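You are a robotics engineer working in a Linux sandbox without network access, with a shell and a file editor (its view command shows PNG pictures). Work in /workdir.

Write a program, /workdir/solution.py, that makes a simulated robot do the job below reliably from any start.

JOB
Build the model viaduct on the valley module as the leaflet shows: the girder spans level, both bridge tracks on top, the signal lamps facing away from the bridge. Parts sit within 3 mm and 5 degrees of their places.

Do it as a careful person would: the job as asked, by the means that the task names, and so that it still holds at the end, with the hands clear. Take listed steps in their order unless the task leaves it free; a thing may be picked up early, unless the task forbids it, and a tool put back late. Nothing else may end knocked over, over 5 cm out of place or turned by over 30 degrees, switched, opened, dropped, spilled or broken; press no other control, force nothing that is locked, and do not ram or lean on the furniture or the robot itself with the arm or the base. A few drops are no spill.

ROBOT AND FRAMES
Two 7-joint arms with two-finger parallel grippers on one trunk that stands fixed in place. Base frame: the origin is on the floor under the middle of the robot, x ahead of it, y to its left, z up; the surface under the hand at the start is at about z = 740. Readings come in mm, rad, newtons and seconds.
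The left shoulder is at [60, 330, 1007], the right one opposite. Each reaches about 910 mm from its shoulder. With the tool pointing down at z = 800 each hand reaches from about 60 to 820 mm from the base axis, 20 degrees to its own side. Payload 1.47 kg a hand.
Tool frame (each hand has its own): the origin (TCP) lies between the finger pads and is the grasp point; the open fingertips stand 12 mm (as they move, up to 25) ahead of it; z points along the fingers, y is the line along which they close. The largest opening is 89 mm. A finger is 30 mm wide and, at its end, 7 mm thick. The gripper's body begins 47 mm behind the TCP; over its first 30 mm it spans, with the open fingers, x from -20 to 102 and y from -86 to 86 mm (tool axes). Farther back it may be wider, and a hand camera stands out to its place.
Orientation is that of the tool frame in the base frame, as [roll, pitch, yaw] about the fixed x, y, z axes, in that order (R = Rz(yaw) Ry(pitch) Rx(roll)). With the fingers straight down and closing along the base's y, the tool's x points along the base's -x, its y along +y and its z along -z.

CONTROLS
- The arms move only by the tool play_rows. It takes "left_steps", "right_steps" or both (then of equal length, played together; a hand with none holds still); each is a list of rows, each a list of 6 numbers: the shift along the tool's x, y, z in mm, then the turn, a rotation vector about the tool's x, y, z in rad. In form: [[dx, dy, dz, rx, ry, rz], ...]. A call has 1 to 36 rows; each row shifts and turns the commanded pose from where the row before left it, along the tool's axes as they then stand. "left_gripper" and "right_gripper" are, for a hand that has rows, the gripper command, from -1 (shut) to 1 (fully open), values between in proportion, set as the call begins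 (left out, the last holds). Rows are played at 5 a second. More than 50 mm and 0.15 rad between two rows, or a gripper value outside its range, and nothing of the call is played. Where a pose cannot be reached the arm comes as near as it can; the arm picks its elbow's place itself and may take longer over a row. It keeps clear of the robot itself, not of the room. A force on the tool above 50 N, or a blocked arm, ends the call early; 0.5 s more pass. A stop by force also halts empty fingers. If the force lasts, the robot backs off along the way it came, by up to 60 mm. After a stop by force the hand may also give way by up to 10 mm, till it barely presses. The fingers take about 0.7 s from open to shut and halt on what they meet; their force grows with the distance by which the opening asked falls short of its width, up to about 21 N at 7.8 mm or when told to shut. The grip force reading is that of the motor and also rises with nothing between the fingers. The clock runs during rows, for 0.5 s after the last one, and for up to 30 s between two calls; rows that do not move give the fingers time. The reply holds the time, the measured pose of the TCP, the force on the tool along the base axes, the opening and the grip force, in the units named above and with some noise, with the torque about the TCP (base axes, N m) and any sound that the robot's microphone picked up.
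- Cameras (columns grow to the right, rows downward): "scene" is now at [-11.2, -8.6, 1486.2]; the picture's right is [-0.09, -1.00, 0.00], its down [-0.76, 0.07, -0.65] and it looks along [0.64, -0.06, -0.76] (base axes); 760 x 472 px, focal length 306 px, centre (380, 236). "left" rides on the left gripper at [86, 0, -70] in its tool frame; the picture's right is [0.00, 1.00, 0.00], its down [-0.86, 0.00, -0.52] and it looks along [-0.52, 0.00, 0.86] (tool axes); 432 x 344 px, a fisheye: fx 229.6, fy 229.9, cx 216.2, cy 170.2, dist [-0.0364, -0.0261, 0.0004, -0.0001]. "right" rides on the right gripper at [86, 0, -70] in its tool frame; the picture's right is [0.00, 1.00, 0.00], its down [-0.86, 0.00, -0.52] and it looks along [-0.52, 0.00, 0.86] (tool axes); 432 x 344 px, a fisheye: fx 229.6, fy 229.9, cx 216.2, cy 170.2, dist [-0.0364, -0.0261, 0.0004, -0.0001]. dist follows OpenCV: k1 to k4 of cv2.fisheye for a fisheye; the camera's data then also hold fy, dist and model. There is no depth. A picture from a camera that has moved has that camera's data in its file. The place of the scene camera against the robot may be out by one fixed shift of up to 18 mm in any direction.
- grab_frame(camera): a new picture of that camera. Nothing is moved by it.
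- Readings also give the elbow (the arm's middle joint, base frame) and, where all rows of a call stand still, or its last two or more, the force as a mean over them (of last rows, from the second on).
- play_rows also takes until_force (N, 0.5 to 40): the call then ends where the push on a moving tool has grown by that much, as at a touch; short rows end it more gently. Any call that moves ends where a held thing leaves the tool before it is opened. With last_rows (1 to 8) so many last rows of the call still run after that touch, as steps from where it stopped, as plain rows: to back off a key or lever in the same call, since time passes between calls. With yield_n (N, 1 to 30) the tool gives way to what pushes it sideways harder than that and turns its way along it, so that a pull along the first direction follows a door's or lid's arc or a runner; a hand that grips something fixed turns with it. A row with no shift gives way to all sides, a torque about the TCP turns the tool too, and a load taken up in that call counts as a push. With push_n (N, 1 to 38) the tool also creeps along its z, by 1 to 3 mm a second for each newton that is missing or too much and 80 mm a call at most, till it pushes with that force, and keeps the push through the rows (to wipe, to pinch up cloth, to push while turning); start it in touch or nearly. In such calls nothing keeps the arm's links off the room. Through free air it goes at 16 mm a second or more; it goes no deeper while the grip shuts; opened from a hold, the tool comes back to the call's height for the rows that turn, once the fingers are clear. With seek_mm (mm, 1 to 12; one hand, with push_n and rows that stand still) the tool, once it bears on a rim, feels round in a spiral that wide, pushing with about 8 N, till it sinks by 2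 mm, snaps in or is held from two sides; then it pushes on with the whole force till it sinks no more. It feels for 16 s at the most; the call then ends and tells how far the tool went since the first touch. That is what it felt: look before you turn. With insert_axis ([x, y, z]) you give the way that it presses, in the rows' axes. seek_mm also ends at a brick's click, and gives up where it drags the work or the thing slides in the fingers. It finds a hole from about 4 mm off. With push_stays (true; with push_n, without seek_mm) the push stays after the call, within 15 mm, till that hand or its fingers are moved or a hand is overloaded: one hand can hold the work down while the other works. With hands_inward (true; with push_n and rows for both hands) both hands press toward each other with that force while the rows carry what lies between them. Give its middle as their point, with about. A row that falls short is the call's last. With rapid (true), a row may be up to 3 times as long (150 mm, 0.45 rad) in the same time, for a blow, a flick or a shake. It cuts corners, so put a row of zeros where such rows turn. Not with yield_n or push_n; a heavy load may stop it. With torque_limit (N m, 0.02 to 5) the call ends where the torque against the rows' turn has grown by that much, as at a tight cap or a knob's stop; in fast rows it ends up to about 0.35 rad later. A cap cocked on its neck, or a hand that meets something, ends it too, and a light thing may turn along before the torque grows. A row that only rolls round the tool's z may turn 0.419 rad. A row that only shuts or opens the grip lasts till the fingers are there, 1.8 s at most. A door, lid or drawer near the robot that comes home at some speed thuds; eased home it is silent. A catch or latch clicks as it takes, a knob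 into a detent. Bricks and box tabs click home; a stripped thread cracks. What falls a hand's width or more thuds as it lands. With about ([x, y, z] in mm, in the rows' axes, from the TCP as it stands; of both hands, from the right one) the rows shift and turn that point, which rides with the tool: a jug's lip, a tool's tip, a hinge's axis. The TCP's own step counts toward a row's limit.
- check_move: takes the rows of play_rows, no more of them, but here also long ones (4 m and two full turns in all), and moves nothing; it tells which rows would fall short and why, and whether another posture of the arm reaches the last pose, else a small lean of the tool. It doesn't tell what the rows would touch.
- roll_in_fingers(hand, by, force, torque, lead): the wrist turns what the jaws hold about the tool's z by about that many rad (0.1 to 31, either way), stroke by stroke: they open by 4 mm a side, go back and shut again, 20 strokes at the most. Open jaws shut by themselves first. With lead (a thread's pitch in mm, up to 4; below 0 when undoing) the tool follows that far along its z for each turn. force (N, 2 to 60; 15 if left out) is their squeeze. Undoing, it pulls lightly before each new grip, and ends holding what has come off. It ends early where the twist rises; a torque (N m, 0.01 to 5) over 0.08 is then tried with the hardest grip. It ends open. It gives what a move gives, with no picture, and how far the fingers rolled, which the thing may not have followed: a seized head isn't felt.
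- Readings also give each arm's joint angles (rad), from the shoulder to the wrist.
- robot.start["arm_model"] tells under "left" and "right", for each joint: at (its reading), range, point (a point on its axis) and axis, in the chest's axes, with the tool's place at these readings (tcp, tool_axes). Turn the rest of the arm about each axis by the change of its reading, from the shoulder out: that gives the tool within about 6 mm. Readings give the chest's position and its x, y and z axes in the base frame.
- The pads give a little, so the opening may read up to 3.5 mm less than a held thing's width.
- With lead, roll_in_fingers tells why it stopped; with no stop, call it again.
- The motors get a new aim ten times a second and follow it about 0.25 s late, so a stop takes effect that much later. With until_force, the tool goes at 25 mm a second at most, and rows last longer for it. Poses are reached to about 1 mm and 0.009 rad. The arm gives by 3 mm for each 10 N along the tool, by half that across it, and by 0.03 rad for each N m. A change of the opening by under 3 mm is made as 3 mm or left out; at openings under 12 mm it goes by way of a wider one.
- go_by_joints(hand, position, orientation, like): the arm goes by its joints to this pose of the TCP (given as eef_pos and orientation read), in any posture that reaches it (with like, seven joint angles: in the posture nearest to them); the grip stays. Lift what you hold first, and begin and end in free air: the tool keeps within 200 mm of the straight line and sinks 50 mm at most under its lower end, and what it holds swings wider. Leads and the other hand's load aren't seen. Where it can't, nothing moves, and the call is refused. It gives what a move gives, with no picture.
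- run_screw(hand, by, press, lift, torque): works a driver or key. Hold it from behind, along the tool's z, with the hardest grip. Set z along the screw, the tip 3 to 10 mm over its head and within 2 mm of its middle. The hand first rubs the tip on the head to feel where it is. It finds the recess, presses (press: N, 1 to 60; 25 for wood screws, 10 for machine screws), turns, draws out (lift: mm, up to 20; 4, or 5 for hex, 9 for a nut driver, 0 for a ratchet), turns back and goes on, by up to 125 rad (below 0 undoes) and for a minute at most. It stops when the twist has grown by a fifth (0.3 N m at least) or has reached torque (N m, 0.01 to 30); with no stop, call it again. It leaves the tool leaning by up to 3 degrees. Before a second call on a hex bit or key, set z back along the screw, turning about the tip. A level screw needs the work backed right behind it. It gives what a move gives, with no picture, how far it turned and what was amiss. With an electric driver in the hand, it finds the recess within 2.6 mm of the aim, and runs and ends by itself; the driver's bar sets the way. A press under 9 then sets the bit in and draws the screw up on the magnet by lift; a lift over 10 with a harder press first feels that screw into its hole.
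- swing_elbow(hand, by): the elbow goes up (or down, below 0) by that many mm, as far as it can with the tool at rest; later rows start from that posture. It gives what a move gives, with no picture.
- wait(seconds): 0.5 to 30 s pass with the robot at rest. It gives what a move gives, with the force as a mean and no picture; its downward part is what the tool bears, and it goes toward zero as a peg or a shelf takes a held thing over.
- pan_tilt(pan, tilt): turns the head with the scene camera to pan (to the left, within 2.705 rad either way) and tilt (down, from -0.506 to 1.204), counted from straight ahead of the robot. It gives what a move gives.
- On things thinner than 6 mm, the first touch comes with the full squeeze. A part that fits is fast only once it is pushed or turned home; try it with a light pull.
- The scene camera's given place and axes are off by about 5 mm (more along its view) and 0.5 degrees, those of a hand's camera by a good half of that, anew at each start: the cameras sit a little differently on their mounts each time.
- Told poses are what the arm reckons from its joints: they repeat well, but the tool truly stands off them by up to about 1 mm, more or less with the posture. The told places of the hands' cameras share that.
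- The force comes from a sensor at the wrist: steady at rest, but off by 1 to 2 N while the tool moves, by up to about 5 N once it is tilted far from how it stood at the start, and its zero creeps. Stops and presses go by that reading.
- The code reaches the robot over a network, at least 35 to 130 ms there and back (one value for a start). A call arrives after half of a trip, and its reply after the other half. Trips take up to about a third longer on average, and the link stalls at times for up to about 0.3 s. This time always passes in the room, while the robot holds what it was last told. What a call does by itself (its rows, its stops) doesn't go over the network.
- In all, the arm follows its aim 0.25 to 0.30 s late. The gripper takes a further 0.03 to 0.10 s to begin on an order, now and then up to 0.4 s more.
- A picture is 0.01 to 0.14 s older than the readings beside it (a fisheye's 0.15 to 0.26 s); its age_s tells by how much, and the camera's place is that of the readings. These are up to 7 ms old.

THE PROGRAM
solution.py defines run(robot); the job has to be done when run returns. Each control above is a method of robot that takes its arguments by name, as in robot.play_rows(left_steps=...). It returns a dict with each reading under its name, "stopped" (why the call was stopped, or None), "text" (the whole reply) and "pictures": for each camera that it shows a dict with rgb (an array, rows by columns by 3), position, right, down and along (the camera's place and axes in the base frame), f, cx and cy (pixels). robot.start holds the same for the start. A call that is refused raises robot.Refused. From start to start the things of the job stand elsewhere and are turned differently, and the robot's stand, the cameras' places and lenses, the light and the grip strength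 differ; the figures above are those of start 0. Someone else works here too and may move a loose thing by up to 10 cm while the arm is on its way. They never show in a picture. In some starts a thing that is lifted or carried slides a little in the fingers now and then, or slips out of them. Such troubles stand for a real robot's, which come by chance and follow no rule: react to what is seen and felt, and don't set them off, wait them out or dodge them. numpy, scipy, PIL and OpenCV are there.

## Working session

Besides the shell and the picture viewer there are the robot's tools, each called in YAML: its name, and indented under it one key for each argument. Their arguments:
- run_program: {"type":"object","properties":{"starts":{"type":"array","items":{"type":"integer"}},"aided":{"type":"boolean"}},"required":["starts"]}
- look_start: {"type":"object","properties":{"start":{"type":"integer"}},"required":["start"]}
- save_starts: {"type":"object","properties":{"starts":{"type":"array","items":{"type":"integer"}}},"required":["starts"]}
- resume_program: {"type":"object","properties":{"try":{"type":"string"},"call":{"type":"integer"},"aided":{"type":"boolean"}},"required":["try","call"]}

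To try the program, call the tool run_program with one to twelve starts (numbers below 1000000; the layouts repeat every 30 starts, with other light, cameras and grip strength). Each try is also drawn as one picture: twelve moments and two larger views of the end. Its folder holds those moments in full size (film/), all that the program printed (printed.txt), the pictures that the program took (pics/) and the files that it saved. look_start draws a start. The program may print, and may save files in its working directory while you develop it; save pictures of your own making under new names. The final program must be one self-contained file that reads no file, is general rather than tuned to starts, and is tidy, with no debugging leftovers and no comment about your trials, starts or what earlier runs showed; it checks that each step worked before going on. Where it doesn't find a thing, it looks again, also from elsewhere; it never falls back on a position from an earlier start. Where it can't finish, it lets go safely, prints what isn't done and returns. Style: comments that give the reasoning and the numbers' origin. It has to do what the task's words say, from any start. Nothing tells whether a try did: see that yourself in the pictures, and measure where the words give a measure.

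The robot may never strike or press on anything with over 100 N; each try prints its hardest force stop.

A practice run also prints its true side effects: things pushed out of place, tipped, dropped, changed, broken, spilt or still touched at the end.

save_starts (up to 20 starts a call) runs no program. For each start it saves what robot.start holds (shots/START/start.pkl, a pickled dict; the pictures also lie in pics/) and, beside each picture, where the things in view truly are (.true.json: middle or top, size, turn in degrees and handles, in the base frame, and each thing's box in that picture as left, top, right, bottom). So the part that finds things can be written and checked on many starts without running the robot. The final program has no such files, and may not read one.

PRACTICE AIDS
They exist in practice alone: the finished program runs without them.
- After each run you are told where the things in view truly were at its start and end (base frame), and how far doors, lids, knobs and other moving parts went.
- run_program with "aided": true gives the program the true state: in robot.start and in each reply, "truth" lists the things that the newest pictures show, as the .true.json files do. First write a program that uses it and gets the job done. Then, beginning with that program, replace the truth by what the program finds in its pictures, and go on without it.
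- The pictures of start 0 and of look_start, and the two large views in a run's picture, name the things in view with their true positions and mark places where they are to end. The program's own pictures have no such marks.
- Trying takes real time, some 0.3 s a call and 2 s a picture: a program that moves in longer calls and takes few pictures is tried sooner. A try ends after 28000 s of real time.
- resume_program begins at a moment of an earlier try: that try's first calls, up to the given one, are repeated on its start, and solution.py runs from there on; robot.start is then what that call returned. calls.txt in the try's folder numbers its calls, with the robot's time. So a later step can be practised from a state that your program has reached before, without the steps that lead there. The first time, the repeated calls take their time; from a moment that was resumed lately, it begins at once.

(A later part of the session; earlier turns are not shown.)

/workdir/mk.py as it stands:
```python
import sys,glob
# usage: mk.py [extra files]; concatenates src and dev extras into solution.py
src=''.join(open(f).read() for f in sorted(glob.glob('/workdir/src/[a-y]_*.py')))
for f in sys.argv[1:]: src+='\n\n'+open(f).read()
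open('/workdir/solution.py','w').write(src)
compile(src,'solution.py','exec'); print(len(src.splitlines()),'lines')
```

```bash
cd /workdir; cat src/f_find.py
```

```text
# ---------------------------------------------------------------- finding things

def on_table(x, y, degrees):
    return pose((x, y, TABLE)) @ turn_z(degrees)


def stands(where):
    """Whether a pose is upright on the table, as nearly as it can be measured."""
    return where[2, 2] > 0.998 and abs(where[2, 3] - TABLE) < 2


def flat(x):
    """A twist from a shift and a turn on the table."""
    return np.array([x[0], x[1], 0, 0, 0, x[2]])


def find_module(view, around, reach, step):
    """The module's pose near a guess, and its edges' support. It is the one large green thing on the bench."""
    # Walls and bench are near grey, so the picture's median colour stands for that of the light.
    rgb = cv2.GaussianBlur(view.rgb / np.median(view.rgb.reshape(-1, 3), 0), (0, 0), 1.0)
    green = np.clip((rgb[..., 1] - rgb[..., [0, 2]].max(2)) / (rgb[..., 1] + 0.1) / 0.1, 0, 1).astype(np.float32)
    # It is green but for the river, its shore and the banks' inner walls; the table round it is not.
    points, normals, _, blocks = MODULE.skin(18.0)
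    bare = (normals[:, 0] == 0) & ((np.abs(points[:, 1] + 43) < 30) | (normals[:, 1] * points[:, 1] < -190))
    apron = Solid([block((-85, 20), 265, (-1, 0))]).skin(18.0)[0]
    ground = blocks < len(GROUND) - 3
    points, sign = np.r_[points[ground], apron], np.r_[np.where(bare[ground], -1, 1), -np.ones(len(apron))]
    seen = view.sees(apply(around, points), [(MODULE, around)]) & (points[:, 2] >= 0)
    seen &= (points[:, 2] > 0) | (MODULE.distance(points) > 3)
    shifts = np.array([(x, y, 0) for x, y in itertools.product(np.arange(-reach, reach + 1, step), repeat=2)])
    guesses = []
    for turned in (around @ turn_z(degrees) for degrees in np.arange(-7, 8) * step / 4):
        scores = sample(green, view.project(apply(turned, points[seen]) + shifts[:, None])) @ sign[seen]
        guesses.append((scores.max(), shifted(turned, shifts[scores.argmax()])))
    fits = []
    for _, where in sorted(guesses, key=lambda guess: -guess[0])[:3]:
        for reaches in ((6, 4, 3), (3, 2, 1.5)):
            sighting = Sighting(view, MODULE, where, lambda x: inv(view.place) @ nudged(where, flat(x)))
            x, support = fit([sighting], (10, 10, 0.05), reaches)
            where = nudged(where, flat(x))
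        fits.append((where, support))
    return max(fits, key=lambda found: found[1])


def calibrate(views, module, others=()):
    """Fits the module's pose and how each hand's camera truly sits to views of the module from all sides."""
    hands = list(dict.fromkeys(view.hand for view in views))
    # A camera may sit some mm off across its view, more along it, and about 0.3 degrees askew.
    doubt, x = [2, 2, 0.01] + [2, 2, 4, 0.005, 0.005, 0.005] * len(hands), None

    def camera(view, x):
        return nudged(view.told, x[3 + 6 * hands.index(view.hand):])

    for reaches in ((8, 6, 4), (3, 2, 1.5, 1.5)):
        sightings = [Sighting(view, MODULE, module if x is None else nudged(module, flat(x)),
                              lambda x, view=view: inv(camera(view, x)) @ nudged(module, flat(x)), others) for view in views]
        x, support = fit(sightings, doubt, reaches, x)
        for view in views:
            view.place = camera(view, x)
    for hand, correction in zip(hands, x[3:].reshape(-1, 6)):
        hand.correction = correction
    return nudged(module, flat(x)), support


@functools.lru_cache(None)
def shown(shape, up):
    """A hundred pieces of the edges that views from above show best, when a shape has this side up."""
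    eyes = Rotation.align_vectors([up], [Z])[0].apply([(150 * np.cos(a), 150 * np.sin(a), 220) for a in np.arange(8) * np.pi / 4])
    share = np.mean([shape.facing(eye) for eye in eyes], 0) * np.linalg.norm(shape.pieces, axis=1)
    picks = np.searchsorted(np.cumsum(share), spread(100, 1) * share.sum())
    return shape.points[picks], unit(shape.pieces[picks])


def edge_field(view, known):
    """A picture's edges as vectors of twice their angle and up to 1 long, with those of the known solids wiped out."""
    field = -((view.slopes[0] + 1j * view.slopes[1]) ** 2).sum(2)
    field /= np.abs(field) + 500 ** 2       # an edge five times as steep as the grain counts half
    field = np.dstack([field.real, field.imag]).astype(np.float32)
    for solid, where in known:
        edges = Sighting(view, solid, where, lambda _: inv(view.place) @ where, [other for other in known if other[1] is not where])
        ends = [edges.pixels(None, edges.points + edges.pieces * side) for side in (-0.5, 0.5)]
        cv2.polylines(field, np.rint(np.stack(ends, 1)).astype(np.int32), False, 0, 5)
        # Courses of stone and sleepers have many more edges than their shapes list.
        if solid not in (MODULE, SPAN.shape):
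            for corners in view.project(apply(where, solid.blocks)):
                cv2.fillConvexPoly(field, cv2.convexHull(np.rint(corners).astype(np.int32)), 0)
    return field


def peaks(scores, apart, count):
    """The highest cells of a map, more than so many cells apart."""
    found = np.argwhere((scores > 0) & (scores >= cv2.dilate(scores, np.ones((2 * apart + 1,) * 2))))
    return found[np.argsort(-scores[tuple(found.T)])[:count]]


class Evidence:
    """What edges a set of views shows in the space over the table, gathered in a grid in the module's frame.

    A true edge shows at the same cell from all sides and adds up; what only lines up from one side
    cancels. Each cell holds half of a symmetric matrix E, in 60ths: d.E.d tells how well an edge along d fits.
    """

    CELL, CORNER, CELLS = np.array([2.0, 2.0, 4.0]), np.array([-304, -560, 0]), (304, 592, 48)
    I, J = np.triu_indices(3)
    TWICE = np.where(I == J, 1, 2)

    def __init__(self, views, module, known=()):
        """With known solids it leaves out their edges and the bench's."""
        self.module = module
        self.sums = np.zeros((6, self.CELLS[2], *self.CELLS[:2]), np.int8)
        # The mapping is smooth, so it is worked out for the middles of tiles of 8 by 8 cells, and one tile beyond.
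        tiles = np.stack(np.meshgrid(*[np.arange(-4.5, n + 8, 8) for n in self.CELLS[:2]], 0, indexing='ij'), -1)[:, :, 0]
        fields, walls = [edge_field(view, known) for view in views], Solid([*MODULE.blocks[:len(GROUND) - 3], BENCH[1]])
        for layer in range(self.CELLS[2]):
            # One or two views alone prove little, so two that show nothing are counted in.
            points, weights = self.CORNER + (tiles + layer * Z) * self.CELL, np.full(np.array(self.CELLS[:2]) // 8, 2.0)
            totals = np.zeros((6, *self.CELLS[:2]), np.float32)
            for view, field in zip(views, fields):
                at, *moved = [view.project(apply(module, points + step)) for step in (0, X, Y, Z)]
                ways = ((np.array(moved) - at) @ (1, 1j))[:, 1:-1, 1:-1]
                # A view counts in full where it resolves 1.25 mm and not at all beyond 2.5 mm.
                scale = (np.abs(ways) ** 2).sum(0) / 2 + 1e-6
                weight = np.clip(np.sqrt(scale) * 2.5 - 1, 0, 1) * view.covers(at[1:-1, 1:-1], 12)
                if not weight.any():
                    continue
                weight[weight > 0] *= ~walls.hides(apply(inv(module), view.place[:3, 3]), points[1:-1, 1:-1][weight > 0], -8)
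                edges = cv2.split(cv2.remap(field, cv2.resize(at.astype(np.float32), None, fx=8, fy=8)[8:-8, 8:-8], None, cv2.INTER_LINEAR))
                for total, factor in zip(totals, (ways[self.I] * ways[self.J] * weight / scale).astype(np.complex64)):
                    for edge, share in zip(edges, (factor.real, factor.imag)):
                        cv2.accumulateProduct(edge, share.repeat(8, 0).repeat(8, 1), total)
                weights = weights + weight
            totals /= weights.repeat(8, 0).repeat(8, 1)
            # The bench's edges and seams run right across the table, and look like a signal's mast anywhere along them.
            for axis in (0, 1) if known else ():
                cells = np.arange(*(TABLE_TOP[axis] - self.CORNER[axis]) // 2, 5)
                through = np.median(totals.take(cells, 1 + axis), 1 + axis, keepdims=True)
                totals -= totals.clip(np.minimum(through, 0), np.maximum(through, 0))
            self.sums[:, layer] = np.rint(60 * totals)

    def within(self, focus, corner, size):
        """Which cells of a level map lie within 160 mm of a focus; with no focus, all do."""
        points = np.stack(np.meshgrid(*map(np.arange, size), 0, indexing='ij'), -1)[:, :, 0] * self.CELL + corner
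        return True if focus is None else np.linalg.norm((apply(self.module, points) - focus)[..., :2], axis=-1) < 160

    def factors(self, ways):
        """What a cell's six numbers count for edges along these ways. From above, an upright edge shows 0.4 more faintly."""
        return (ways[..., self.I] * ways[..., self.J] * self.TWICE / (1 - 0.4 * ways[..., 2:] ** 2)).astype(np.float32)

    def scores(self, kind, attitude, low, size):
        """How well the edges bear out a part turned so, with its middle in each cell of a box that begins at a point."""
        points, ways = shown(kind.rough, tuple(np.rint(4 * attitude[2, :3]) / 4))
        cells = np.rint((apply(attitude, points - kind.middle) + low - self.CORNER) / self.CELL).astype(int)
        rows, columns, layers = size
        score = np.zeros((layers, rows, columns), np.float32)
        for (i, j, k), factors in zip(cells.clip(0, np.subtract(self.CELLS, size)), self.factors(ways @ attitude[:3, :3].T)):
            for channel in np.flatnonzero(np.abs(factors) > 0.05):
                score += factors[channel] * self.sums[channel, k:k + layers, i:i + rows, j:j + columns]
        return score.transpose(1, 2, 0)

    def resting(self, kind, rest, count, focus=None):
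        """The poses in which the edges best bear out a part that rests so on the table."""
        corners, whole = apply(rest, kind.corners - kind.middle), 360 / (len(kind.turns) if abs(rest[2, 2]) > 0.9 else 1)
        low, size = np.r_[TABLE_TOP[:, 0], -corners[:, 2].min()], (*np.diff(TABLE_TOP)[:, 0] // 2, 1)
        # From one turn to the next no corner moves by more than 3 mm.
        turns = np.linspace(0, whole, int(np.radians(whole) * np.linalg.norm(corners[:, :2], axis=1).max() / 3) + 1, endpoint=False)
        best, best_turn = np.zeros((2, *size[:2]))
        for degrees in turns:
            scores = self.scores(kind, turn_z(degrees) @ rest, low, size)[..., 0]
            best, best_turn = np.maximum(best, scores), np.where(scores > best, degrees, best_turn)
        return [self.module @ pose(low + (i, j, 0) * self.CELL) @ turn_z(best_turn[i, j]) @ rest @ pose(-kind.middle)
                for i, j in peaks(best * self.within(focus, low, size[:2]), 4, count)]

    def heaps(self, relief, count, focus):
        """The places with the most edges within 40 mm over the known surfaces: each with its middle and its strongest cells."""
        x, y, z = [corner + cell * np.arange(n) for corner, cell, n in zip(self.CORNER, self.CELL, self.CELLS)]
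        ground = relief.heights(np.stack(np.meshgrid(x, y, indexing='ij'), -1))
        inside = [(a > low + 6) & (a < high - 10) for a, (low, high) in zip((x, y), TABLE_TOP)]
        strength = np.einsum('c,czxy,czxy->zxy', self.TWICE.astype(np.float32), self.sums, self.sums)
        strength *= strength
        strength *= (z[:, None, None] > ground + 2) & (z[:, None, None] < ground + 40)
        strength *= np.outer(*inside) & self.within(focus, self.CORNER, self.CELLS[:2])
        found = []
        for i, j in peaks(cv2.blur(strength.sum(0), (15, 15)), 9, count):
            near = np.s_[..., i - 20:i + 21, j - 20:j + 21]
            strongest = np.argsort(-strength[near], axis=None)[:400]
            found.append((np.array([x[i], y[j], np.median(z[strongest // 41 ** 2])]), self.sums[near].reshape(6, -1)[:, strongest]))
        return found

    def frames(self, cells, count):
        """The sets of three square axes along which some cells' edges run best; all parts' edges run so."""
        frames, found = Rotation.random(5000, random_state=1).as_matrix(), []
        scores = ((self.factors(frames.transpose(0, 2, 1)) @ cells).max(1).clip(0) ** 4).sum(1)
        for _ in range(count):
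            found.append(pose_along((0, 0, 0), frames[scores.argmax()].T))
            scores[np.abs(frames.transpose(0, 2, 1) @ found[-1][:3, :3]).max(1).min(1) > np.cos(np.radians(16))] = -1
        return found

    def best_near(self, kind, attitude, middle, reach):
        """The best score of a part turned so with its middle within reach of a point, and its pose in the module's frame."""
        half = np.ceil(reach / self.CELL).astype(int)
        low = np.maximum(middle - half * self.CELL, (*TABLE_TOP[:, 0], 4))
        scores = self.scores(kind, attitude, low, 2 * half + 1)
        return scores.max(), pose(low + np.unravel_index(scores.argmax(), scores.shape) * self.CELL) @ attitude

    def lying(self, kind, heap, count):
        """The poses of any attitude at a heap of edges that these bear out best."""
        middle, cells = heap
        turns = [pose(turn=turn) for turn in Rotation.create_group('O').as_rotvec()]
        turns = [turn for turn in turns if len(kind.turns) == 1 or turn[:3, 0].sum() > 0]
        reach = np.array([0.6 * (kind.high - kind.middle).max() + 12] * 2 + [20])
        attitudes = [frame @ turn for frame in self.frames(cells, 3) for turn in turns]
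        tries = [self.best_near(kind, attitude, middle, reach) for attitude in attitudes if kind.overturns or attitude[2, 2] > -0.75]
        found = []
        for best in sorted(tries, key=lambda found: -found[0])[:count]:
            for angle in (0.14, 0.14, 0.07, 0.07, 0.035):
                attitude = shifted(best[1], -best[1][:3, 3])
                best = max([best] + [self.best_near(kind, attitude @ pose(turn=turn), best[1][:3, 3], 4) for turn in np.r_[np.eye(3), -np.eye(3)] * angle],
                           key=lambda found: found[0])
            found.append((best[0], self.module @ best[1] @ pose(-kind.middle)))
        return found


# How far a part may be from a guess, along and about its own axes. Upright on the table it can't
# sink or tilt, but the told poses err a little.
STANDING, ANYHOW = np.array([3, 3, 0.3, 0.002, 0.002, 0.1]), np.array([3, 3, 3, 0.08, 0.08, 0.08])
SURE = 0.62     # support: a right pose seen from close by has 0.7 to 0.9, a wrong one under 0.6


def refine(kind, guess, views, others, doubt, reaches=(4, 3, 2, 1.5)):
    """Lays a part on its edges in the views. Gives its pose and their support."""
    frame, local, x = guess @ pose(kind.middle), pose(-kind.middle), np.zeros(6)
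    for some in (reaches[:-2], reaches[-2:]):
        sightings = [Sighting(view, kind.shape, nudged(frame, x) @ local,
                              lambda x, back=inv(view.place) @ frame: nudged(back, x) @ local, others) for view in views]
        x, support = fit(sightings, doubt, some, x)
    return nudged(frame, x) @ local, support


def measure(kind, guess, views, others, doubt):
    """Like refine, but rails, sleepers and courses of stone also fit one row off: so it hops on by 4 mm while that fits better."""
    half, best = kind.high - kind.middle, refine(kind, guess, views, others, doubt)
    sizes = np.r_[4, 4, 4, 4 / np.sqrt(half @ half - half ** 2)]
    hops = [pose(kind.middle) @ nudged(np.eye(4), hop * sign) @ pose(-kind.middle) for hop in np.diag(sizes)[doubt > sizes / 5] for sign in (1, -1)]
    for _ in range(3):
        better = max((refine(kind, best[0] @ hop, views, others, doubt) for hop in hops), key=lambda found: found[1])
        if better[1] < best[1] + 0.015:
            break
        best = better
    return best


def overlap(kind, where, solids):
    """How deep a part would lie in the solids."""
    return max(-solid.distance(apply(inv(place) @ where, kind.skin[0][::9])).min() for solid, place in solids)


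def height_of(cloud, where):
    return apply(where, cloud)[:, 2].min() - TABLE


def nearest_views(views, point, others):
    return sorted((view for view in views if view.sees(point[None], others)[0]),
                  key=lambda view: np.linalg.norm(view.place[:3, 3] - point))[:5]


Find = collections.namedtuple('Find', 'support kind where')


def clash(a, b):
    """Whether two finds take up the same room."""
    middles = [apply(find.where, find.kind.middle) for find in (a, b)]
    return np.linalg.norm(middles[0] - middles[1]) < 11 or max(overlap(p.kind, p.where, [(q.kind.hull, q.where)]) for p, q in ((a, b), (b, a))) > 3.5


def best_of(finds, wanted):
    """One kind fits some edges of another, but the true kind has the better support and takes the place."""
    found, left = [], collections.Counter(wanted)
    for find in sorted(finds, key=lambda find: -find.support):
        if left[find.kind] and find.support > 0.47 and not any(clash(find, other) for other in found):
            found.append(find)
            left[find.kind] -= 1
    return found


def tested(kind, guess, views, others, doubt):
    """The finds that come of a guess and of its lookalikes, if some views show it and it doesn't lie inside something."""
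    near, finds = nearest_views(views, apply(guess, kind.middle), others), []
    if len(near) < 2 or overlap(kind, guess, others) > 8:
        return []
    for turned in (guess @ turn for turn in kind.lookalikes if kind.overturns or (guess @ turn)[2, 2] > -0.75):
        where, support = refine(kind, turned, near, others, doubt)
        if 0.4 < support < 0.75:
            where, support = measure(kind, where, near, others, doubt)
        if overlap(kind, where, others) < 4 and height_of(kind.corners, where) > -4:
            # Upside down, a span shows only edges that it also has when upright; so it has to fit much better that way.
            finds.append(Find(support - 0.12 * (where[2, 2] < -0.75), kind, where))
    return finds


def shaken(kind, guess, views, others):
    """The three poses that fit best out of 300 strewn within about 12 mm of a guess."""
    frame, local, half = guess @ pose(kind.middle), pose(-kind.middle), kind.high - kind.middle
    sightings = [Sighting(view, kind.shape, guess, lambda x, back=inv(view.place) @ frame: nudged(back, x) @ local, others)
                 for view in nearest_views(views, frame[:3, 3], others)[:3]]
    doubt = np.r_[6, 6, 4, np.minimum(0.2, 6 / np.sqrt(half @ half - half ** 2))]
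    starts = np.random.default_rng(len(views)).normal(size=(300, 6)) * doubt
    tries = sorted((fit(sightings, doubt, (3, 2), start) for start in starts), key=lambda found: -found[1])
    return [nudged(frame, x) @ local for x, _ in tries[:3]]


def search(views, module, wanted, others, seats, traces):
    """Finds as many parts of each kind as are wanted. Gives the finds, and places that may hold more.

    Most parts stand on the table. If some are not plainly there, it tries the other ways to lie on
    the table, the empty seats, and any attitude at places with edges that nothing known explains:
    first round the traces, where such parts last were, as the other kits' edges crowd out faint ones.
    Last it tries all round those seats and round what fits only so-so.
    """
    def unsettled():
        sure = [find for find in best_of(finds, wanted) if find.support > SURE]
        return wanted - collections.Counter(find.kind for find in sure), others + [(find.kind.shape, find.where) for find in sure]

    evidence, finds, places, foci, left_out = Evidence(views, module), [], [], [], 0
    for kind, count in wanted.items():
        for guess in evidence.resting(kind, UPRIGHT[0], count + 7):
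            finds += tested(kind, guess, views, others, STANDING)
    for sought, focus in [*traces, (None, None)]:
        missing, known = unsettled()
        if not missing:
            break
        if sought:
            still_there = [apply(where, sought.middle) for shape, where in known if shape is sought.shape]
            if not missing[sought] or any(np.linalg.norm(focus - point) < 30 for point in still_there + foci):
                continue
            foci.append(focus)
        if left_out != len(known):
            evidence, left_out = Evidence(views, module, known), len(known)
        relief = Relief(module, [*known, (Solid(TALL_THINGS), module)])
        heaps = evidence.heaps(relief, 7 if sought else 18, focus)
        places += [apply(module, middle) for middle, _ in heaps]
        for kind in missing:
            guesses = sorted((guess for heap in heaps for guess in evidence.lying(kind, heap, 3)), key=lambda guess: -guess[0])
            # A part lies on something; the edges of other things also line up in mid-air.
            guesses = [guess for _, guess in guesses if relief.room(kind.cloud, guess, floor=6)[0] < 6][:10 * missing[kind]]
            guesses += [guess for rest in sum(kind.rests, []) for guess in evidence.resting(kind, rest, 6, focus)]
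            for guess in guesses + [seat for other, seat in seats if other is kind]:
                finds += tested(kind, guess, views, known, ANYHOW)
    missing, known = unsettled()
    weak = [(find.kind, find.where) for find in best_of([find for find in finds if find.support <= SURE], missing + missing)]
    for kind, around in weak + [(kind, shifted(seat, (0, 0, 5))) for kind, seat in seats if missing[kind]]:
        for guess in shaken(kind, around, views, known):
            finds += tested(kind, guess, views, known, ANYHOW)
    return best_of(finds, wanted), places


def looks_of(kind, where, view):
    """Points over what a view shows of a part, and the pattern there."""
    points, normals = kind.skin
    points = points[(unit(apply(inv(where), view.place[:3, 3]) - points) * normals).sum(1) > 0.2]
    points = points[view.sees(apply(where, points), [(kind.shape, where)])]
    return points, sample(view.detail, view.project(apply(where, points)))


def likeness(looks, where, view):
    """How well a part at a pose shows the pattern that it showed before: a correlation, 1 at best."""
    points, before = looks
    now = sample(view.detail, view.project(apply(where, points))) if len(points) else before
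    return before @ now / (np.linalg.norm(before) * np.linalg.norm(now) + 1)


def find_in_hand(kind, hold, looks, view, others):
    """A held part's pose in the tool's frame, its support, and whether it has plainly slid from `hold`.

    The pads fix it across the grip, but it may sink some mm and shift or swing along them. Each
    fit is weighed by its support, worth about 60 independent edges, against how far it strays.
    Parallel edges also fit one row off, but then the part doesn't look as it did a moment ago.
    """
    across = view.tool[:3, 1]
    along = unit(np.cross(across, -Z))
    pads = pose_along(apply(view.tool, (0, 0, 10)), [along, across, np.cross(along, across)])
    local, tries = inv(pads) @ view.tool @ hold, []
    sighting = Sighting(view, kind.shape, view.tool @ hold, None, others)
    twist = 0.03 if kind is SIGNAL else 0.01        # the pads can't square up the thin edges of a signal's head
    # Each way it may have slid: how far it sank, the doubts along, down and in the swing, and how unlikely that is.
    slides = [(0, 1.2, 0.5, 0.012, 0), (2.5, 2.2, 1.8, 0.05, 2.5), (8, 3, 2.2, 0.07, 5), (14, 4, 2.2, 0.15, 8), (20, 4, 2.2, 0.2, 9)]
    for sunk, *doubts, unlikely in slides if looks else slides[:1]:
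        frame, doubt = pads @ pose((0, 0, sunk)), np.array([doubts[0], 0.7, doubts[1], 0.01, doubts[2], twist])
        sighting.relative = lambda x, back=inv(view.place) @ frame: nudged(back, x) @ local
        starts = itertools.product((-1, 0, 1), [0], (-0.5, 1), [0], (-1.7, -0.85, 0, 0.85, 1.7), [0]) if sunk else [0]
        for start in starts:
            x, support = fit([sighting], doubt, (3, 2, 1.5, 1.5), doubt * start)
            where = nudged(frame, x) @ local
            score = 60 * support - unlikely - ((x / doubt) ** 2).sum() / 2 + (20 * likeness(looks, where, view) if looks else 0)
            tries.append((score, inv(view.tool) @ where, support, sunk > 0))
        best = max(tries, key=lambda found: found[0])[1:]
        if sunk > 5 and best[1] > SURE:
            break
    return best


def site_shift(view, seat, solids):
    """Where the things round a seat appear against where they are reckoned to be.

    The arm's small errors move the camera with them, so what is seen in one picture with the held
    part is a better guide than the reckoning. They come to about 0.7 mm.
    """
    frame, sightings = pose(seat[:3, 3]), []
    for shape, where in solids:
        near = np.linalg.norm(apply(where, shape.points) - seat[:3, 3], axis=1) < 110
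        sightings.append(Sighting(view, shape, where, lambda x, where=where: inv(view.place) @ nudged(frame, x) @ inv(frame) @ where,
                                  [other for other in solids if other[1] is not where], near))
    return nudged(frame, fit(sightings, (0.7, 0.7, 0.5, 1e-4, 1e-4, 0.002), (3, 2, 1.5))[0]) @ inv(frame)
```

```bash
cd /workdir; cat src/g_plan.py
```

```text
# ---------------------------------------------------------------- choosing hands and grips

# `onset` is the tool's pose in the part's frame as the fingers shut, `tool` once they have squared the part up.
Grip = collections.namedtuple('Grip', 'onset tool width opening cost')
Move = collections.namedtuple('Move', 'cost part hand grip goal seated', defaults=[None] * 5)

CARRY = 115     # the tallest part stands 100 mm high


class Part:
    def __init__(self, kind, where):
        self.kind = kind
        self.where = where      # while it is held: where it was taken from
        self.step = None        # the step of the leaflet that it fulfils

    @property
    def middle(self):
        return apply(self.where, self.kind.middle)


@functools.lru_cache(None)
def grips_from(kind, up, spare):
    """The ways to take a part that has this side up: by each pair of faces, the camera on either side, the hand leaning or not."""
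    found, up = [], unit(np.array(up))
    for faces, side in itertools.product(kind.spares if spare else kind.faces, (1, -1)):
        if abs(faces.across @ up) > 0.6:
            continue
        along = unit(np.cross(up, faces.across * side))
        plumb = pose_along((0, 0, 0), [along, faces.across * side, np.cross(along, faces.across * side)])
        pad = np.array([(a, 0, fingertip(faces.width) - b) for a in range(-15, 16) for b in range(36)])
        skew = pose(faces.bearing, up * np.radians(faces.swivel)) @ turn_x(faces.tip) @ inv(pose(faces.bearing))
        # The lower fingertip stays 1.5 mm above what the part lies on.
        most = ((faces.bearing - kind.corners) @ up).max() - 1.5 - abs(faces.across @ up) * (faces.width / 2 + 12)
        depths = [(min(faces.depth, most), 0)] + [(5, 1.5)] * int(up[2] < 1 and min(faces.depth, most) > 8)
        for (depth, dearer), lean in itertools.product(depths, (0, 10, -10, 20, -20, 30, -30, 45, -45, 60, -60)):
            if depth < 2.5:
                continue
            points = apply(turn_y(lean), pad)
            bears = points[np.abs(points[:, 2].max() - depth - points[:, 2]) < 1.5].mean(0)
            tool = pose(faces.bearing) @ plumb @ pose((-bears[0], 0, depth - points[:, 2].max())) @ turn_y(lean)
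            if kind.shape.distance(apply(tool, gripper_cloud(round(faces.width + 1), -30))).min() < -0.1:
                continue
            # 7 mm of play on each side is ample; 4 mm gets in beside a close neighbour; a tilted part needs more.
            for play, tighter in ((7 + 20 * abs(faces.across @ up), 0), (4, 0.8)):
                opening = round(faces.width + 2 * play + 30 * np.radians(abs(faces.swivel)))
                if 14 <= opening <= 88:
                    found.append(Grip(skew @ tool, tool, faces.width, opening, faces.cost + dearer + tighter))
    return found


def grips(kind, where, spare=False):
    """The grips that suit a part as it lies, and those that suit it upright."""
    ups = [(0, 0, 1)] + [tuple(where[2, :3].round(2))] * int(where[2, 2] < 0.999)
    return [grip for up in ups for grip in grips_from(kind, up, spare)]


def touches(kind, where):
    """The ways to set the shut fingertips 3 mm over the upper side of a part, as grips of no width."""
    points, normals, _, _ = kind.shape.skin(4.0)
    # Pressed near its rim, a part tips up or slips out from under the fingers.
    inner = np.abs(points - kind.middle) < 0.7 * (kind.high - kind.middle)
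    points = apply(where, points[(normals @ where[2, :3] > 0.7) & (inner.sum(1) >= 2)])
    points, found = np.random.default_rng(0).permutation(points)[:30], []
    leans = [np.eye(4), *[turn(degrees) for turn in (turn_y, turn_x) for degrees in (20, -20, 35, -35, 50, -50)]]
    for heading, lean in itertools.product(range(0, 360, 30), leans):
        # Together the tips are 30 by 14 mm; leaning, they touch with their lowest edge.
        edge = np.r_[np.sign(lean[2, :2].round(3)) * (15, 7), fingertip(0)]
        for point in points:
            tool = inv(where) @ pose(point + 3 * Z) @ turn_z(heading) @ DOWN @ lean @ pose(-edge)
            # Drawn by a point far from its middle, a part swings round.
            found.append(Grip(tool, tool, 0, 0, np.linalg.norm((point - apply(where, kind.middle))[:2]) / 30))
    return found


def from_above(tools):
    """Whether the hand leans by 65 degrees at most, and its closing line by 35."""
    return (tools[..., 2, 2] < -0.42) & (np.abs(tools[..., 2, 1]) < 0.58)


def release_opening(grip):
    """4 mm of play on each side. Under 12 mm the fingers would go by way of a wider opening."""
    return round(max(14, grip.width + 8))


def approach_height(kind, where):
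    """How far above its place a carried part arrives: over the standing parts, and on the module over its banks."""
    height = height_of(kind.cloud, where)
    return CARRY if height < 5 else max(35, 142 - height)


def lying_over(kind, where, parts):
    """The parts that are in the way of lifting a part from a pose or lowering it there."""
    points, normals, _, _ = kind.shape.skin(3.0)
    # Pins and girders reach up to 5.5 mm into what rests on them.
    points = apply(where, points[normals @ where[2, :3] < -0.5]) + (0, 0, 6.5)
    return [part for part in parts if part.kind.shape.hides(
        apply(inv(part.where), points[0] + 1e4 * Z), apply(inv(part.where), points), -0.5).sum() > 1]


def cheapest(moves):
    return min([Move(np.inf), *moves], key=lambda move: move.cost)


class Planner:
    """Prices the ways to move a part. Tight room, a stretched arm, a leaning hand and a poor view cost more.

    When it is `bold`, it also uses the spare grips and reaches in among the other kits' small things.
    """

    def __init__(self, world, part, without=(), bold=False):
        self.world, self.hands, self.module, self.part, self.kind = world, world.hands, world.module, part, part.kind
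        self.without = (part, *without)
        others = [other for other in world.parts if other not in self.without]
        self.relief = relief_of(self.module, others)
        self.at_hand = relief_of(self.module, others, TALL_THINGS) if bold else self.relief
        if holder := next((hand for hand in self.hands if hand.part is part), None):
            self.grips = [holder.grip._replace(tool=inv(holder.hold))]
            self.fetch = np.array([[0 if hand is holder else np.inf] for hand in self.hands])
            self.level = len(self.kind.rests) - 1
        else:
            # What lies partly under a leaflet can't be lifted, and what the pads turn needs room to turn.
            covered = overlap(self.kind, part.where, [(Solid(TALL_THINGS), self.module)]) > 6
            buried = self.relief.buried(self.kind.cloud, part.where)
            self.grips, self.fetch = self.usable([grip for grip in grips(self.kind, part.where, bold) if not covered and self.relief.buried(
                self.kind.cloud, part.where @ grip.onset @ inv(grip.tool)) <= buried])
            self.level = np.argmax([max(rest[2, :3] @ part.where[2, :3] for rest in rests) for rests in self.kind.rests])
        self.tools = np.reshape([grip.tool for grip in self.grips], (-1, 4, 4))

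    def usable(self, options):
        """Those of the grips with which a hand can come down on the part, cheapest first, and their costs."""
        where, itself = self.part.where, Relief(self.module, [(self.kind.shape, self.part.where)])
        costs = self.access(options, where, True, relief=self.at_hand)
        for g, (failed, opening) in itertools.product(np.flatnonzero(np.isfinite(costs).any(0)), self.world.failures):
            # What has failed is likely to fail again, and so is what is much like it.
            shift, turn = gap(where @ options[g].onset, failed)
            costs[:, g] += 6 * (shift < 10 and turn < 15) + 2 * (shift < 80 and (opening == 0) == (options[g].opening == 0))
        best = [g for g in np.argsort(costs.min(0)) if np.isfinite(costs[:, g].min())
                and itself.room(gripper_cloud(options[g].opening), where @ options[g].onset)[0] >= 0]
        return [options[g] for g in best], costs[:, best]

    def access(self, options, where, picking, seated=False, relief=None):
        """What it costs each hand to take or leave the part at a pose with each grip; infinite where it can't."""
        costs = np.full((len(self.hands), len(options)), np.inf)
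        tools = where @ np.reshape([grip.onset if picking else grip.tool for grip in options], (-1, 4, 4))
        clouds = [gripper_cloud(grip.opening if picking else release_opening(grip)) for grip in options]
        rooms = np.array([(relief or self.relief).room(cloud, tool, floor=1)[0] if from_above(tool) or not grip.width else -1
                          for grip, cloud, tool in zip(options, clouds, tools)])
        free = np.flatnonzero(rooms >= 2)
        if not len(free):
            return costs
        raised = tools[free]
        raised[:, 2, 3] += [max(40, CARRY - height_of(clouds[g], tools[g])) for g in free] if picking else approach_height(self.kind, where)
        for hand, row in zip(self.hands, costs):
            joints = hand.inverse(np.r_[tools[free], raised]).reshape(2, -1, 7)
            row[free] = np.where(np.abs(joints[0] - joints[1]).max(1) < 1,
                                 np.maximum(0, (1.1 - joints[..., 3].min(0)) / 0.4) ** 2 + 0.6 * np.abs(joints[..., 2]).max(0), np.inf)
            for end in hand.dead_ends:
                row += 6 * ((np.linalg.norm((tools - end)[:, :2, 3], axis=1) < 30) & (np.abs(tools - end)[:, :3, :3].max((1, 2)) < 0.3))
        for g in np.flatnonzero(np.isfinite(costs).any(0)):
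            costs[:, g] += (4 / rooms[g]) ** 2 + 2 * np.arccos(-tools[g, 2, 2].clip(-1, 1)) ** 2 + options[g].cost * picking
            if seated:
                costs[:, g] += 3 / (3 + self.foot_in_view(where @ pose((0, 0, self.kind.pauses[-1])), options[g]))
        return costs

    def foot_in_view(self, where, grip):
        """How many pieces of the edges of the part's foot the hand's own camera sees."""
        eye = (grip.tool @ MOUNT)[:3, 3]
        foot = self.kind.rough.points[self.kind.rough.facing(eye) & (self.kind.rough.points[:, 2] < 11)]
        return (~MODULE.hides(apply(inv(self.module) @ where, eye), apply(inv(self.module) @ where, foot), 0)).sum() if len(foot) else 0

    def to(self, goal, seated):
        """The cheapest single move to a pose."""
        usable = np.flatnonzero(from_above(goal @ self.tools))[:100]
        costs = self.fetch[:, usable] + self.access([self.grips[g] for g in usable], goal, False, seated)
        return cheapest(Move(cost, self.part, self.hands[h], self.grips[usable[g]], goal, seated) for (h, g), cost in np.ndenumerate(costs))

    def overhangs(self, where):
        return apply(self.relief.back @ where, self.kind.cloud)[:, 0].min() < TABLE_TOP[0][0] + 12

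    def spots(self, rest, avoid):
        """Poses on the bare table with room all round.

        Those straight ahead of the robot, where both hands reach well, come first; but not those by the
        table's edge, where a part that slips would fall to the floor.
        """
        rest = pose((0, 0, -apply(rest, self.kind.cloud)[:, 2].min())) @ pose(-apply(rest, self.kind.middle) * (1, 1, 0)) @ rest
        places = [self.module @ pose((x, y, 0)) for x in range(-185, 120, 25) for y in range(-360, 361, 40)]
        for place in sorted(places, key=lambda place: np.linalg.norm(place[:2, 3] - (450, 0)) + 4 * max(0, self.module[0, 3] - 130 - place[0, 3])):
            if all(np.linalg.norm(place[:2, 3] - point[:2]) > 150 for point in avoid):
                for spot in (place @ turn_z(degrees) @ rest for degrees in range(0, 360, 45)):
                    if not self.overhangs(spot) and self.relief.room(self.kind.cloud, spot)[0] == Relief.MOST:
                        yield spot

    def by_way_of(self, rest, goals, seated, avoid):
        """The first of two moves that bring the part to one of the goals, with it lying so on the table in between."""
        options = [grip for grip in grips(self.kind, rest) if grip.cost < 2.1 and from_above(rest @ grip.onset)]
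        arrive = np.min([self.access(options, goal, False, seated) for goal in goals], 0) if goals else np.zeros((2, len(options)))
        order = np.argsort(arrive.min(0) + [grip.cost for grip in options])[:40]
        options, arrive, best = [options[g] for g in order], arrive[:, order], Move(np.inf)
        if not from_above(rest @ self.tools).any() or np.isinf(arrive).all():
            return best
        for count, spot in enumerate(itertools.islice(self.spots(rest, avoid), 320)):
            first = self.to(spot, False)
            if first.cost < best.cost:
                best = cheapest([best, first._replace(cost=first.cost + (self.access(options, spot, True) + arrive).min())])
            if best.cost < self.fetch.min() + arrive.min() + 0.5 + count / 10:
                break
        return best

    def to_table(self, seats=(), avoid=()):
        """A move to the table that brings the part nearer to a seat: upright if it can be, else lying more handily than now."""
        goals = list(seats)
        for level, rests in enumerate(self.kind.rests[:self.level + 1]):
            best = cheapest(self.by_way_of(rest, goals, level == 0, avoid) for rest in rests)
            if np.isfinite(best.cost):
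                break
            goals = [spot for rest in rests for spot in itertools.islice(self.spots(rest, avoid), 0, 120, 7)]
        return best

    def drag(self):
        """A move that slides a low part, under the shut fingertips, to where it can be gripped so much better that this pays."""
        where, cloud, moves = self.part.where, self.kind.cloud, []
        worthwhile = np.ptp(apply(where, cloud)[:, 2]) < 50 and self.fetch.min(initial=np.inf) > 3
        options, start = self.usable(touches(self.kind, where) if worthwhile else [])
        options, start, buried = options[:120], start[:, :120], self.relief.buried(cloud, where)
        for degrees in range(0, 360, 30) if options else ():
            costs = start
            for length in range(20, 141, 20):
                goal = shifted(where, turn_z(degrees)[:3, 0] * length)
                costs = np.maximum(costs, self.access(options, goal, True, relief=self.at_hand))
                if self.relief.buried(cloud, goal) > buried or self.overhangs(goal) or np.isinf(costs.min()):
                    break
                if length % 40 == 20 and self.relief.buried(cloud, goal) == 0:
                    h, g = np.unravel_index(costs.argmin(), costs.shape)
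                    onward = Planner(self.world, Part(self.kind, goal), self.without).fetch.min(initial=np.inf)
                    moves.append(Move(3 + costs[h, g] + length / 100 + onward, self.part, self.hands[h], options[g], goal, False))
        return cheapest(move for move in moves if move.cost < self.fetch.min(initial=np.inf))

    def toward(self, seat):
        """The next move toward a seat: straight there, unless the part lies fallen or a new grip would do much better."""
        seats = [seat @ turn_z(degrees) for degrees in self.kind.turns]
        move = cheapest(self.to(goal, True) for goal in seats if self.level == 0)
        if move.cost > 3 and self.grips:
            relay = self.to_table(seats)
            # A makeshift grip is worse for seating than for setting down.
            if np.isinf(move.cost) or relay.cost + 1 < move.cost + move.grip.cost:
                return relay
        return move
```

```bash
cd /workdir; python3 mk.py x_dev.py; cat x_dev.py; cat notes.py; df -h /workdir | tail -1
```

```text
2076 lines
import pickle,traceback,time
_T0=time.time(); _LOG=open('notes.txt','w'); _REC=[]
def _f(a):
    if isinstance(a,str) or isinstance(a,(bool,int,np.bool_)): return str(a)
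    a=np.asarray(a,float)
    return f'{float(a):.2f}' if a.ndim==0 else '['+' '.join(f'{v:.1f}' for v in a)+']'
def note(*a):
    _LOG.write(('\n' if a[0] in('MOVE','survey','module','PRINT') else '\n  ' if a[0] in ('alt','down','shut','left','confirm','built','found','place') else ' | ')+' '.join(map(_f,a))); _LOG.flush()
_print=print
def print(*a): _print(*a); note('PRINT',*map(str,a))
class Spy:
    def __init__(s,r): s.r=r; s.start=r.start; s.Refused=r.Refused; s.pic=None; s.n=0
    def __getattr__(s,n):
        def f(**k):
            if time.time()-_T0>2700: raise RuntimeError('dev time limit')
            try: o=getattr(s.r,n)(**k); s.n+=1
            except s.Refused: note("refused"); raise
            if n=='grab_frame': s.pic=o
            elif o['stopped'] and 'as much as was asked' not in o['stopped']: note('PRINT','call',s.n,n,o['stopped'][:100],o['left_eef_pos'],o['right_eef_pos'])
            if 'heard' in o['text'] or 'sound' in o['text']: note('PRINT','call',s.n,str([l for l in o['text'].split('\n') if 'heard' in l or 'sound' in l]))
            return o
        return f
_look=Builder.look
def _spy_look(self,hand):
    v=_look(self,hand); o=self.robot.pic
    _REC.append(dict(pic=o['pictures'][hand.name],truth=o.get('truth'),hand=hand.name,tool=v.tool,corr=hand.correction.copy(),opening=self.opening(hand),module=self.module,call=self.robot.n,
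        parts=[(p.kind.name,p.where,p.step is not None) for p in self.parts],held=hand.part and hand.part.kind.name,hold=hand.hold))
    note('#'+str(len(_REC)-1)); return v
Builder.look=_spy_look
_run=run
def run(robot):
    try: _run(Spy(robot))
    except Exception: _print(traceback.format_exc()[-100:]); note('PRINT',traceback.format_exc())
    pickle.dump(_REC,open('rec.pkl','wb')); _LOG.write('\n'); _LOG.close()
import sys,re
# compact view of a run's notes
for run in sys.argv[1:]:
    t=open(f'/workdir/runs/{run}/notes.txt').read(); print(run[4:],end=': '); line=[]
    for b in re.split(r'\n(?=MOVE|PRINT|survey|module)',t):
        h=b.split('\n')[0].split(' | ')[0]; n=re.findall(r'#(\d+)',b)
        if h.startswith('MOVE'):
            w=h.split(); d=re.findall(r'down (\S+) \[\S+ \S+ (\S+)\] (True|False)',b)
            bad=[(a+'@' if a!='-1.50' else '')+z for a,z,s in d if s=='True']
            cf=[float(x) for x in re.findall(r'confirm [a-z ]+\[.*?\] (\S+)',b)]; nr=[float(x) for x in re.findall(r'near [a-z ]+(\S+)',b)]
            hs=re.findall(r'hold \[(.*?)\] \[(.*?)\] (\S+) ?(SLID)?',b); lf=re.findall(r'left \[(.*?)\] \[(.*?)\] (\S+)',b)
            s=f"{w[1][:3]}{w[-6][0]}{float(w[-4]):.0f}/{float(w[-3]):.0f}{'' if w[-2]=='True' else 'T'}#{n[0] if n else ''}"
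            if bad: s+=' stuck '+','.join(bad)
            if cf and min(cf)<0.5: s+=f' conf {cf}'
            if nr and min(nr)<0.42: s+=f' near {min(nr)}'
            if any(x[3] for x in hs): s+=' SLID'+str([x[0] for x in hs if x[3]])
            if hs and min(float(x[2]) for x in hs)<0.55: s+=f' hold {min(float(x[2]) for x in hs)}'
            for l in lf:
                if float(l[2])<0.64 or max(abs(float(v)) for v in (l[0]+' '+l[1]).split()[:5])>2: s+=f' LEFT({l[0]}|{l[1]}|{l[2]})'
            line.append(s if ' ' in s or 'T#' in s else '.')
        elif h.startswith('PRINT call') or h.startswith('module'): continue
        elif 'refused leg' in h: line.append('R')
        elif h.startswith('survey'):
            bl=[f'{a[:3]}{g}{x}{ok[0]}' for a,g,x,ok in re.findall(r'built ([a-z ]+)(\[.*?\]) (\S+) (\S+)',b) if float(x)<0.55 or ok!='True']
            fd=[f'{a[:3]}{x}'+(u.replace(' ',',') if not u.endswith(' 1.0]') else '') for a,x,u in re.findall(r'found ([a-z ]+)(\S+) \[.*?\] (\[.*?\])',b) if float(x)<0.6 or not u.endswith(' 1.0]')]+['P']*b.count('place')
            line.append('<S '+' '.join(bl+fd+re.findall(r'left \[.*?\] \[.*?\] (\S+)',b))+'>')
        elif h.strip(): line.append('<'+h[:90].replace('PRINT ','')+('#'+n[0] if n else '')+'>')
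    print(' '.join(line))
/dev/vda        252G   13G   69G  16% /
```

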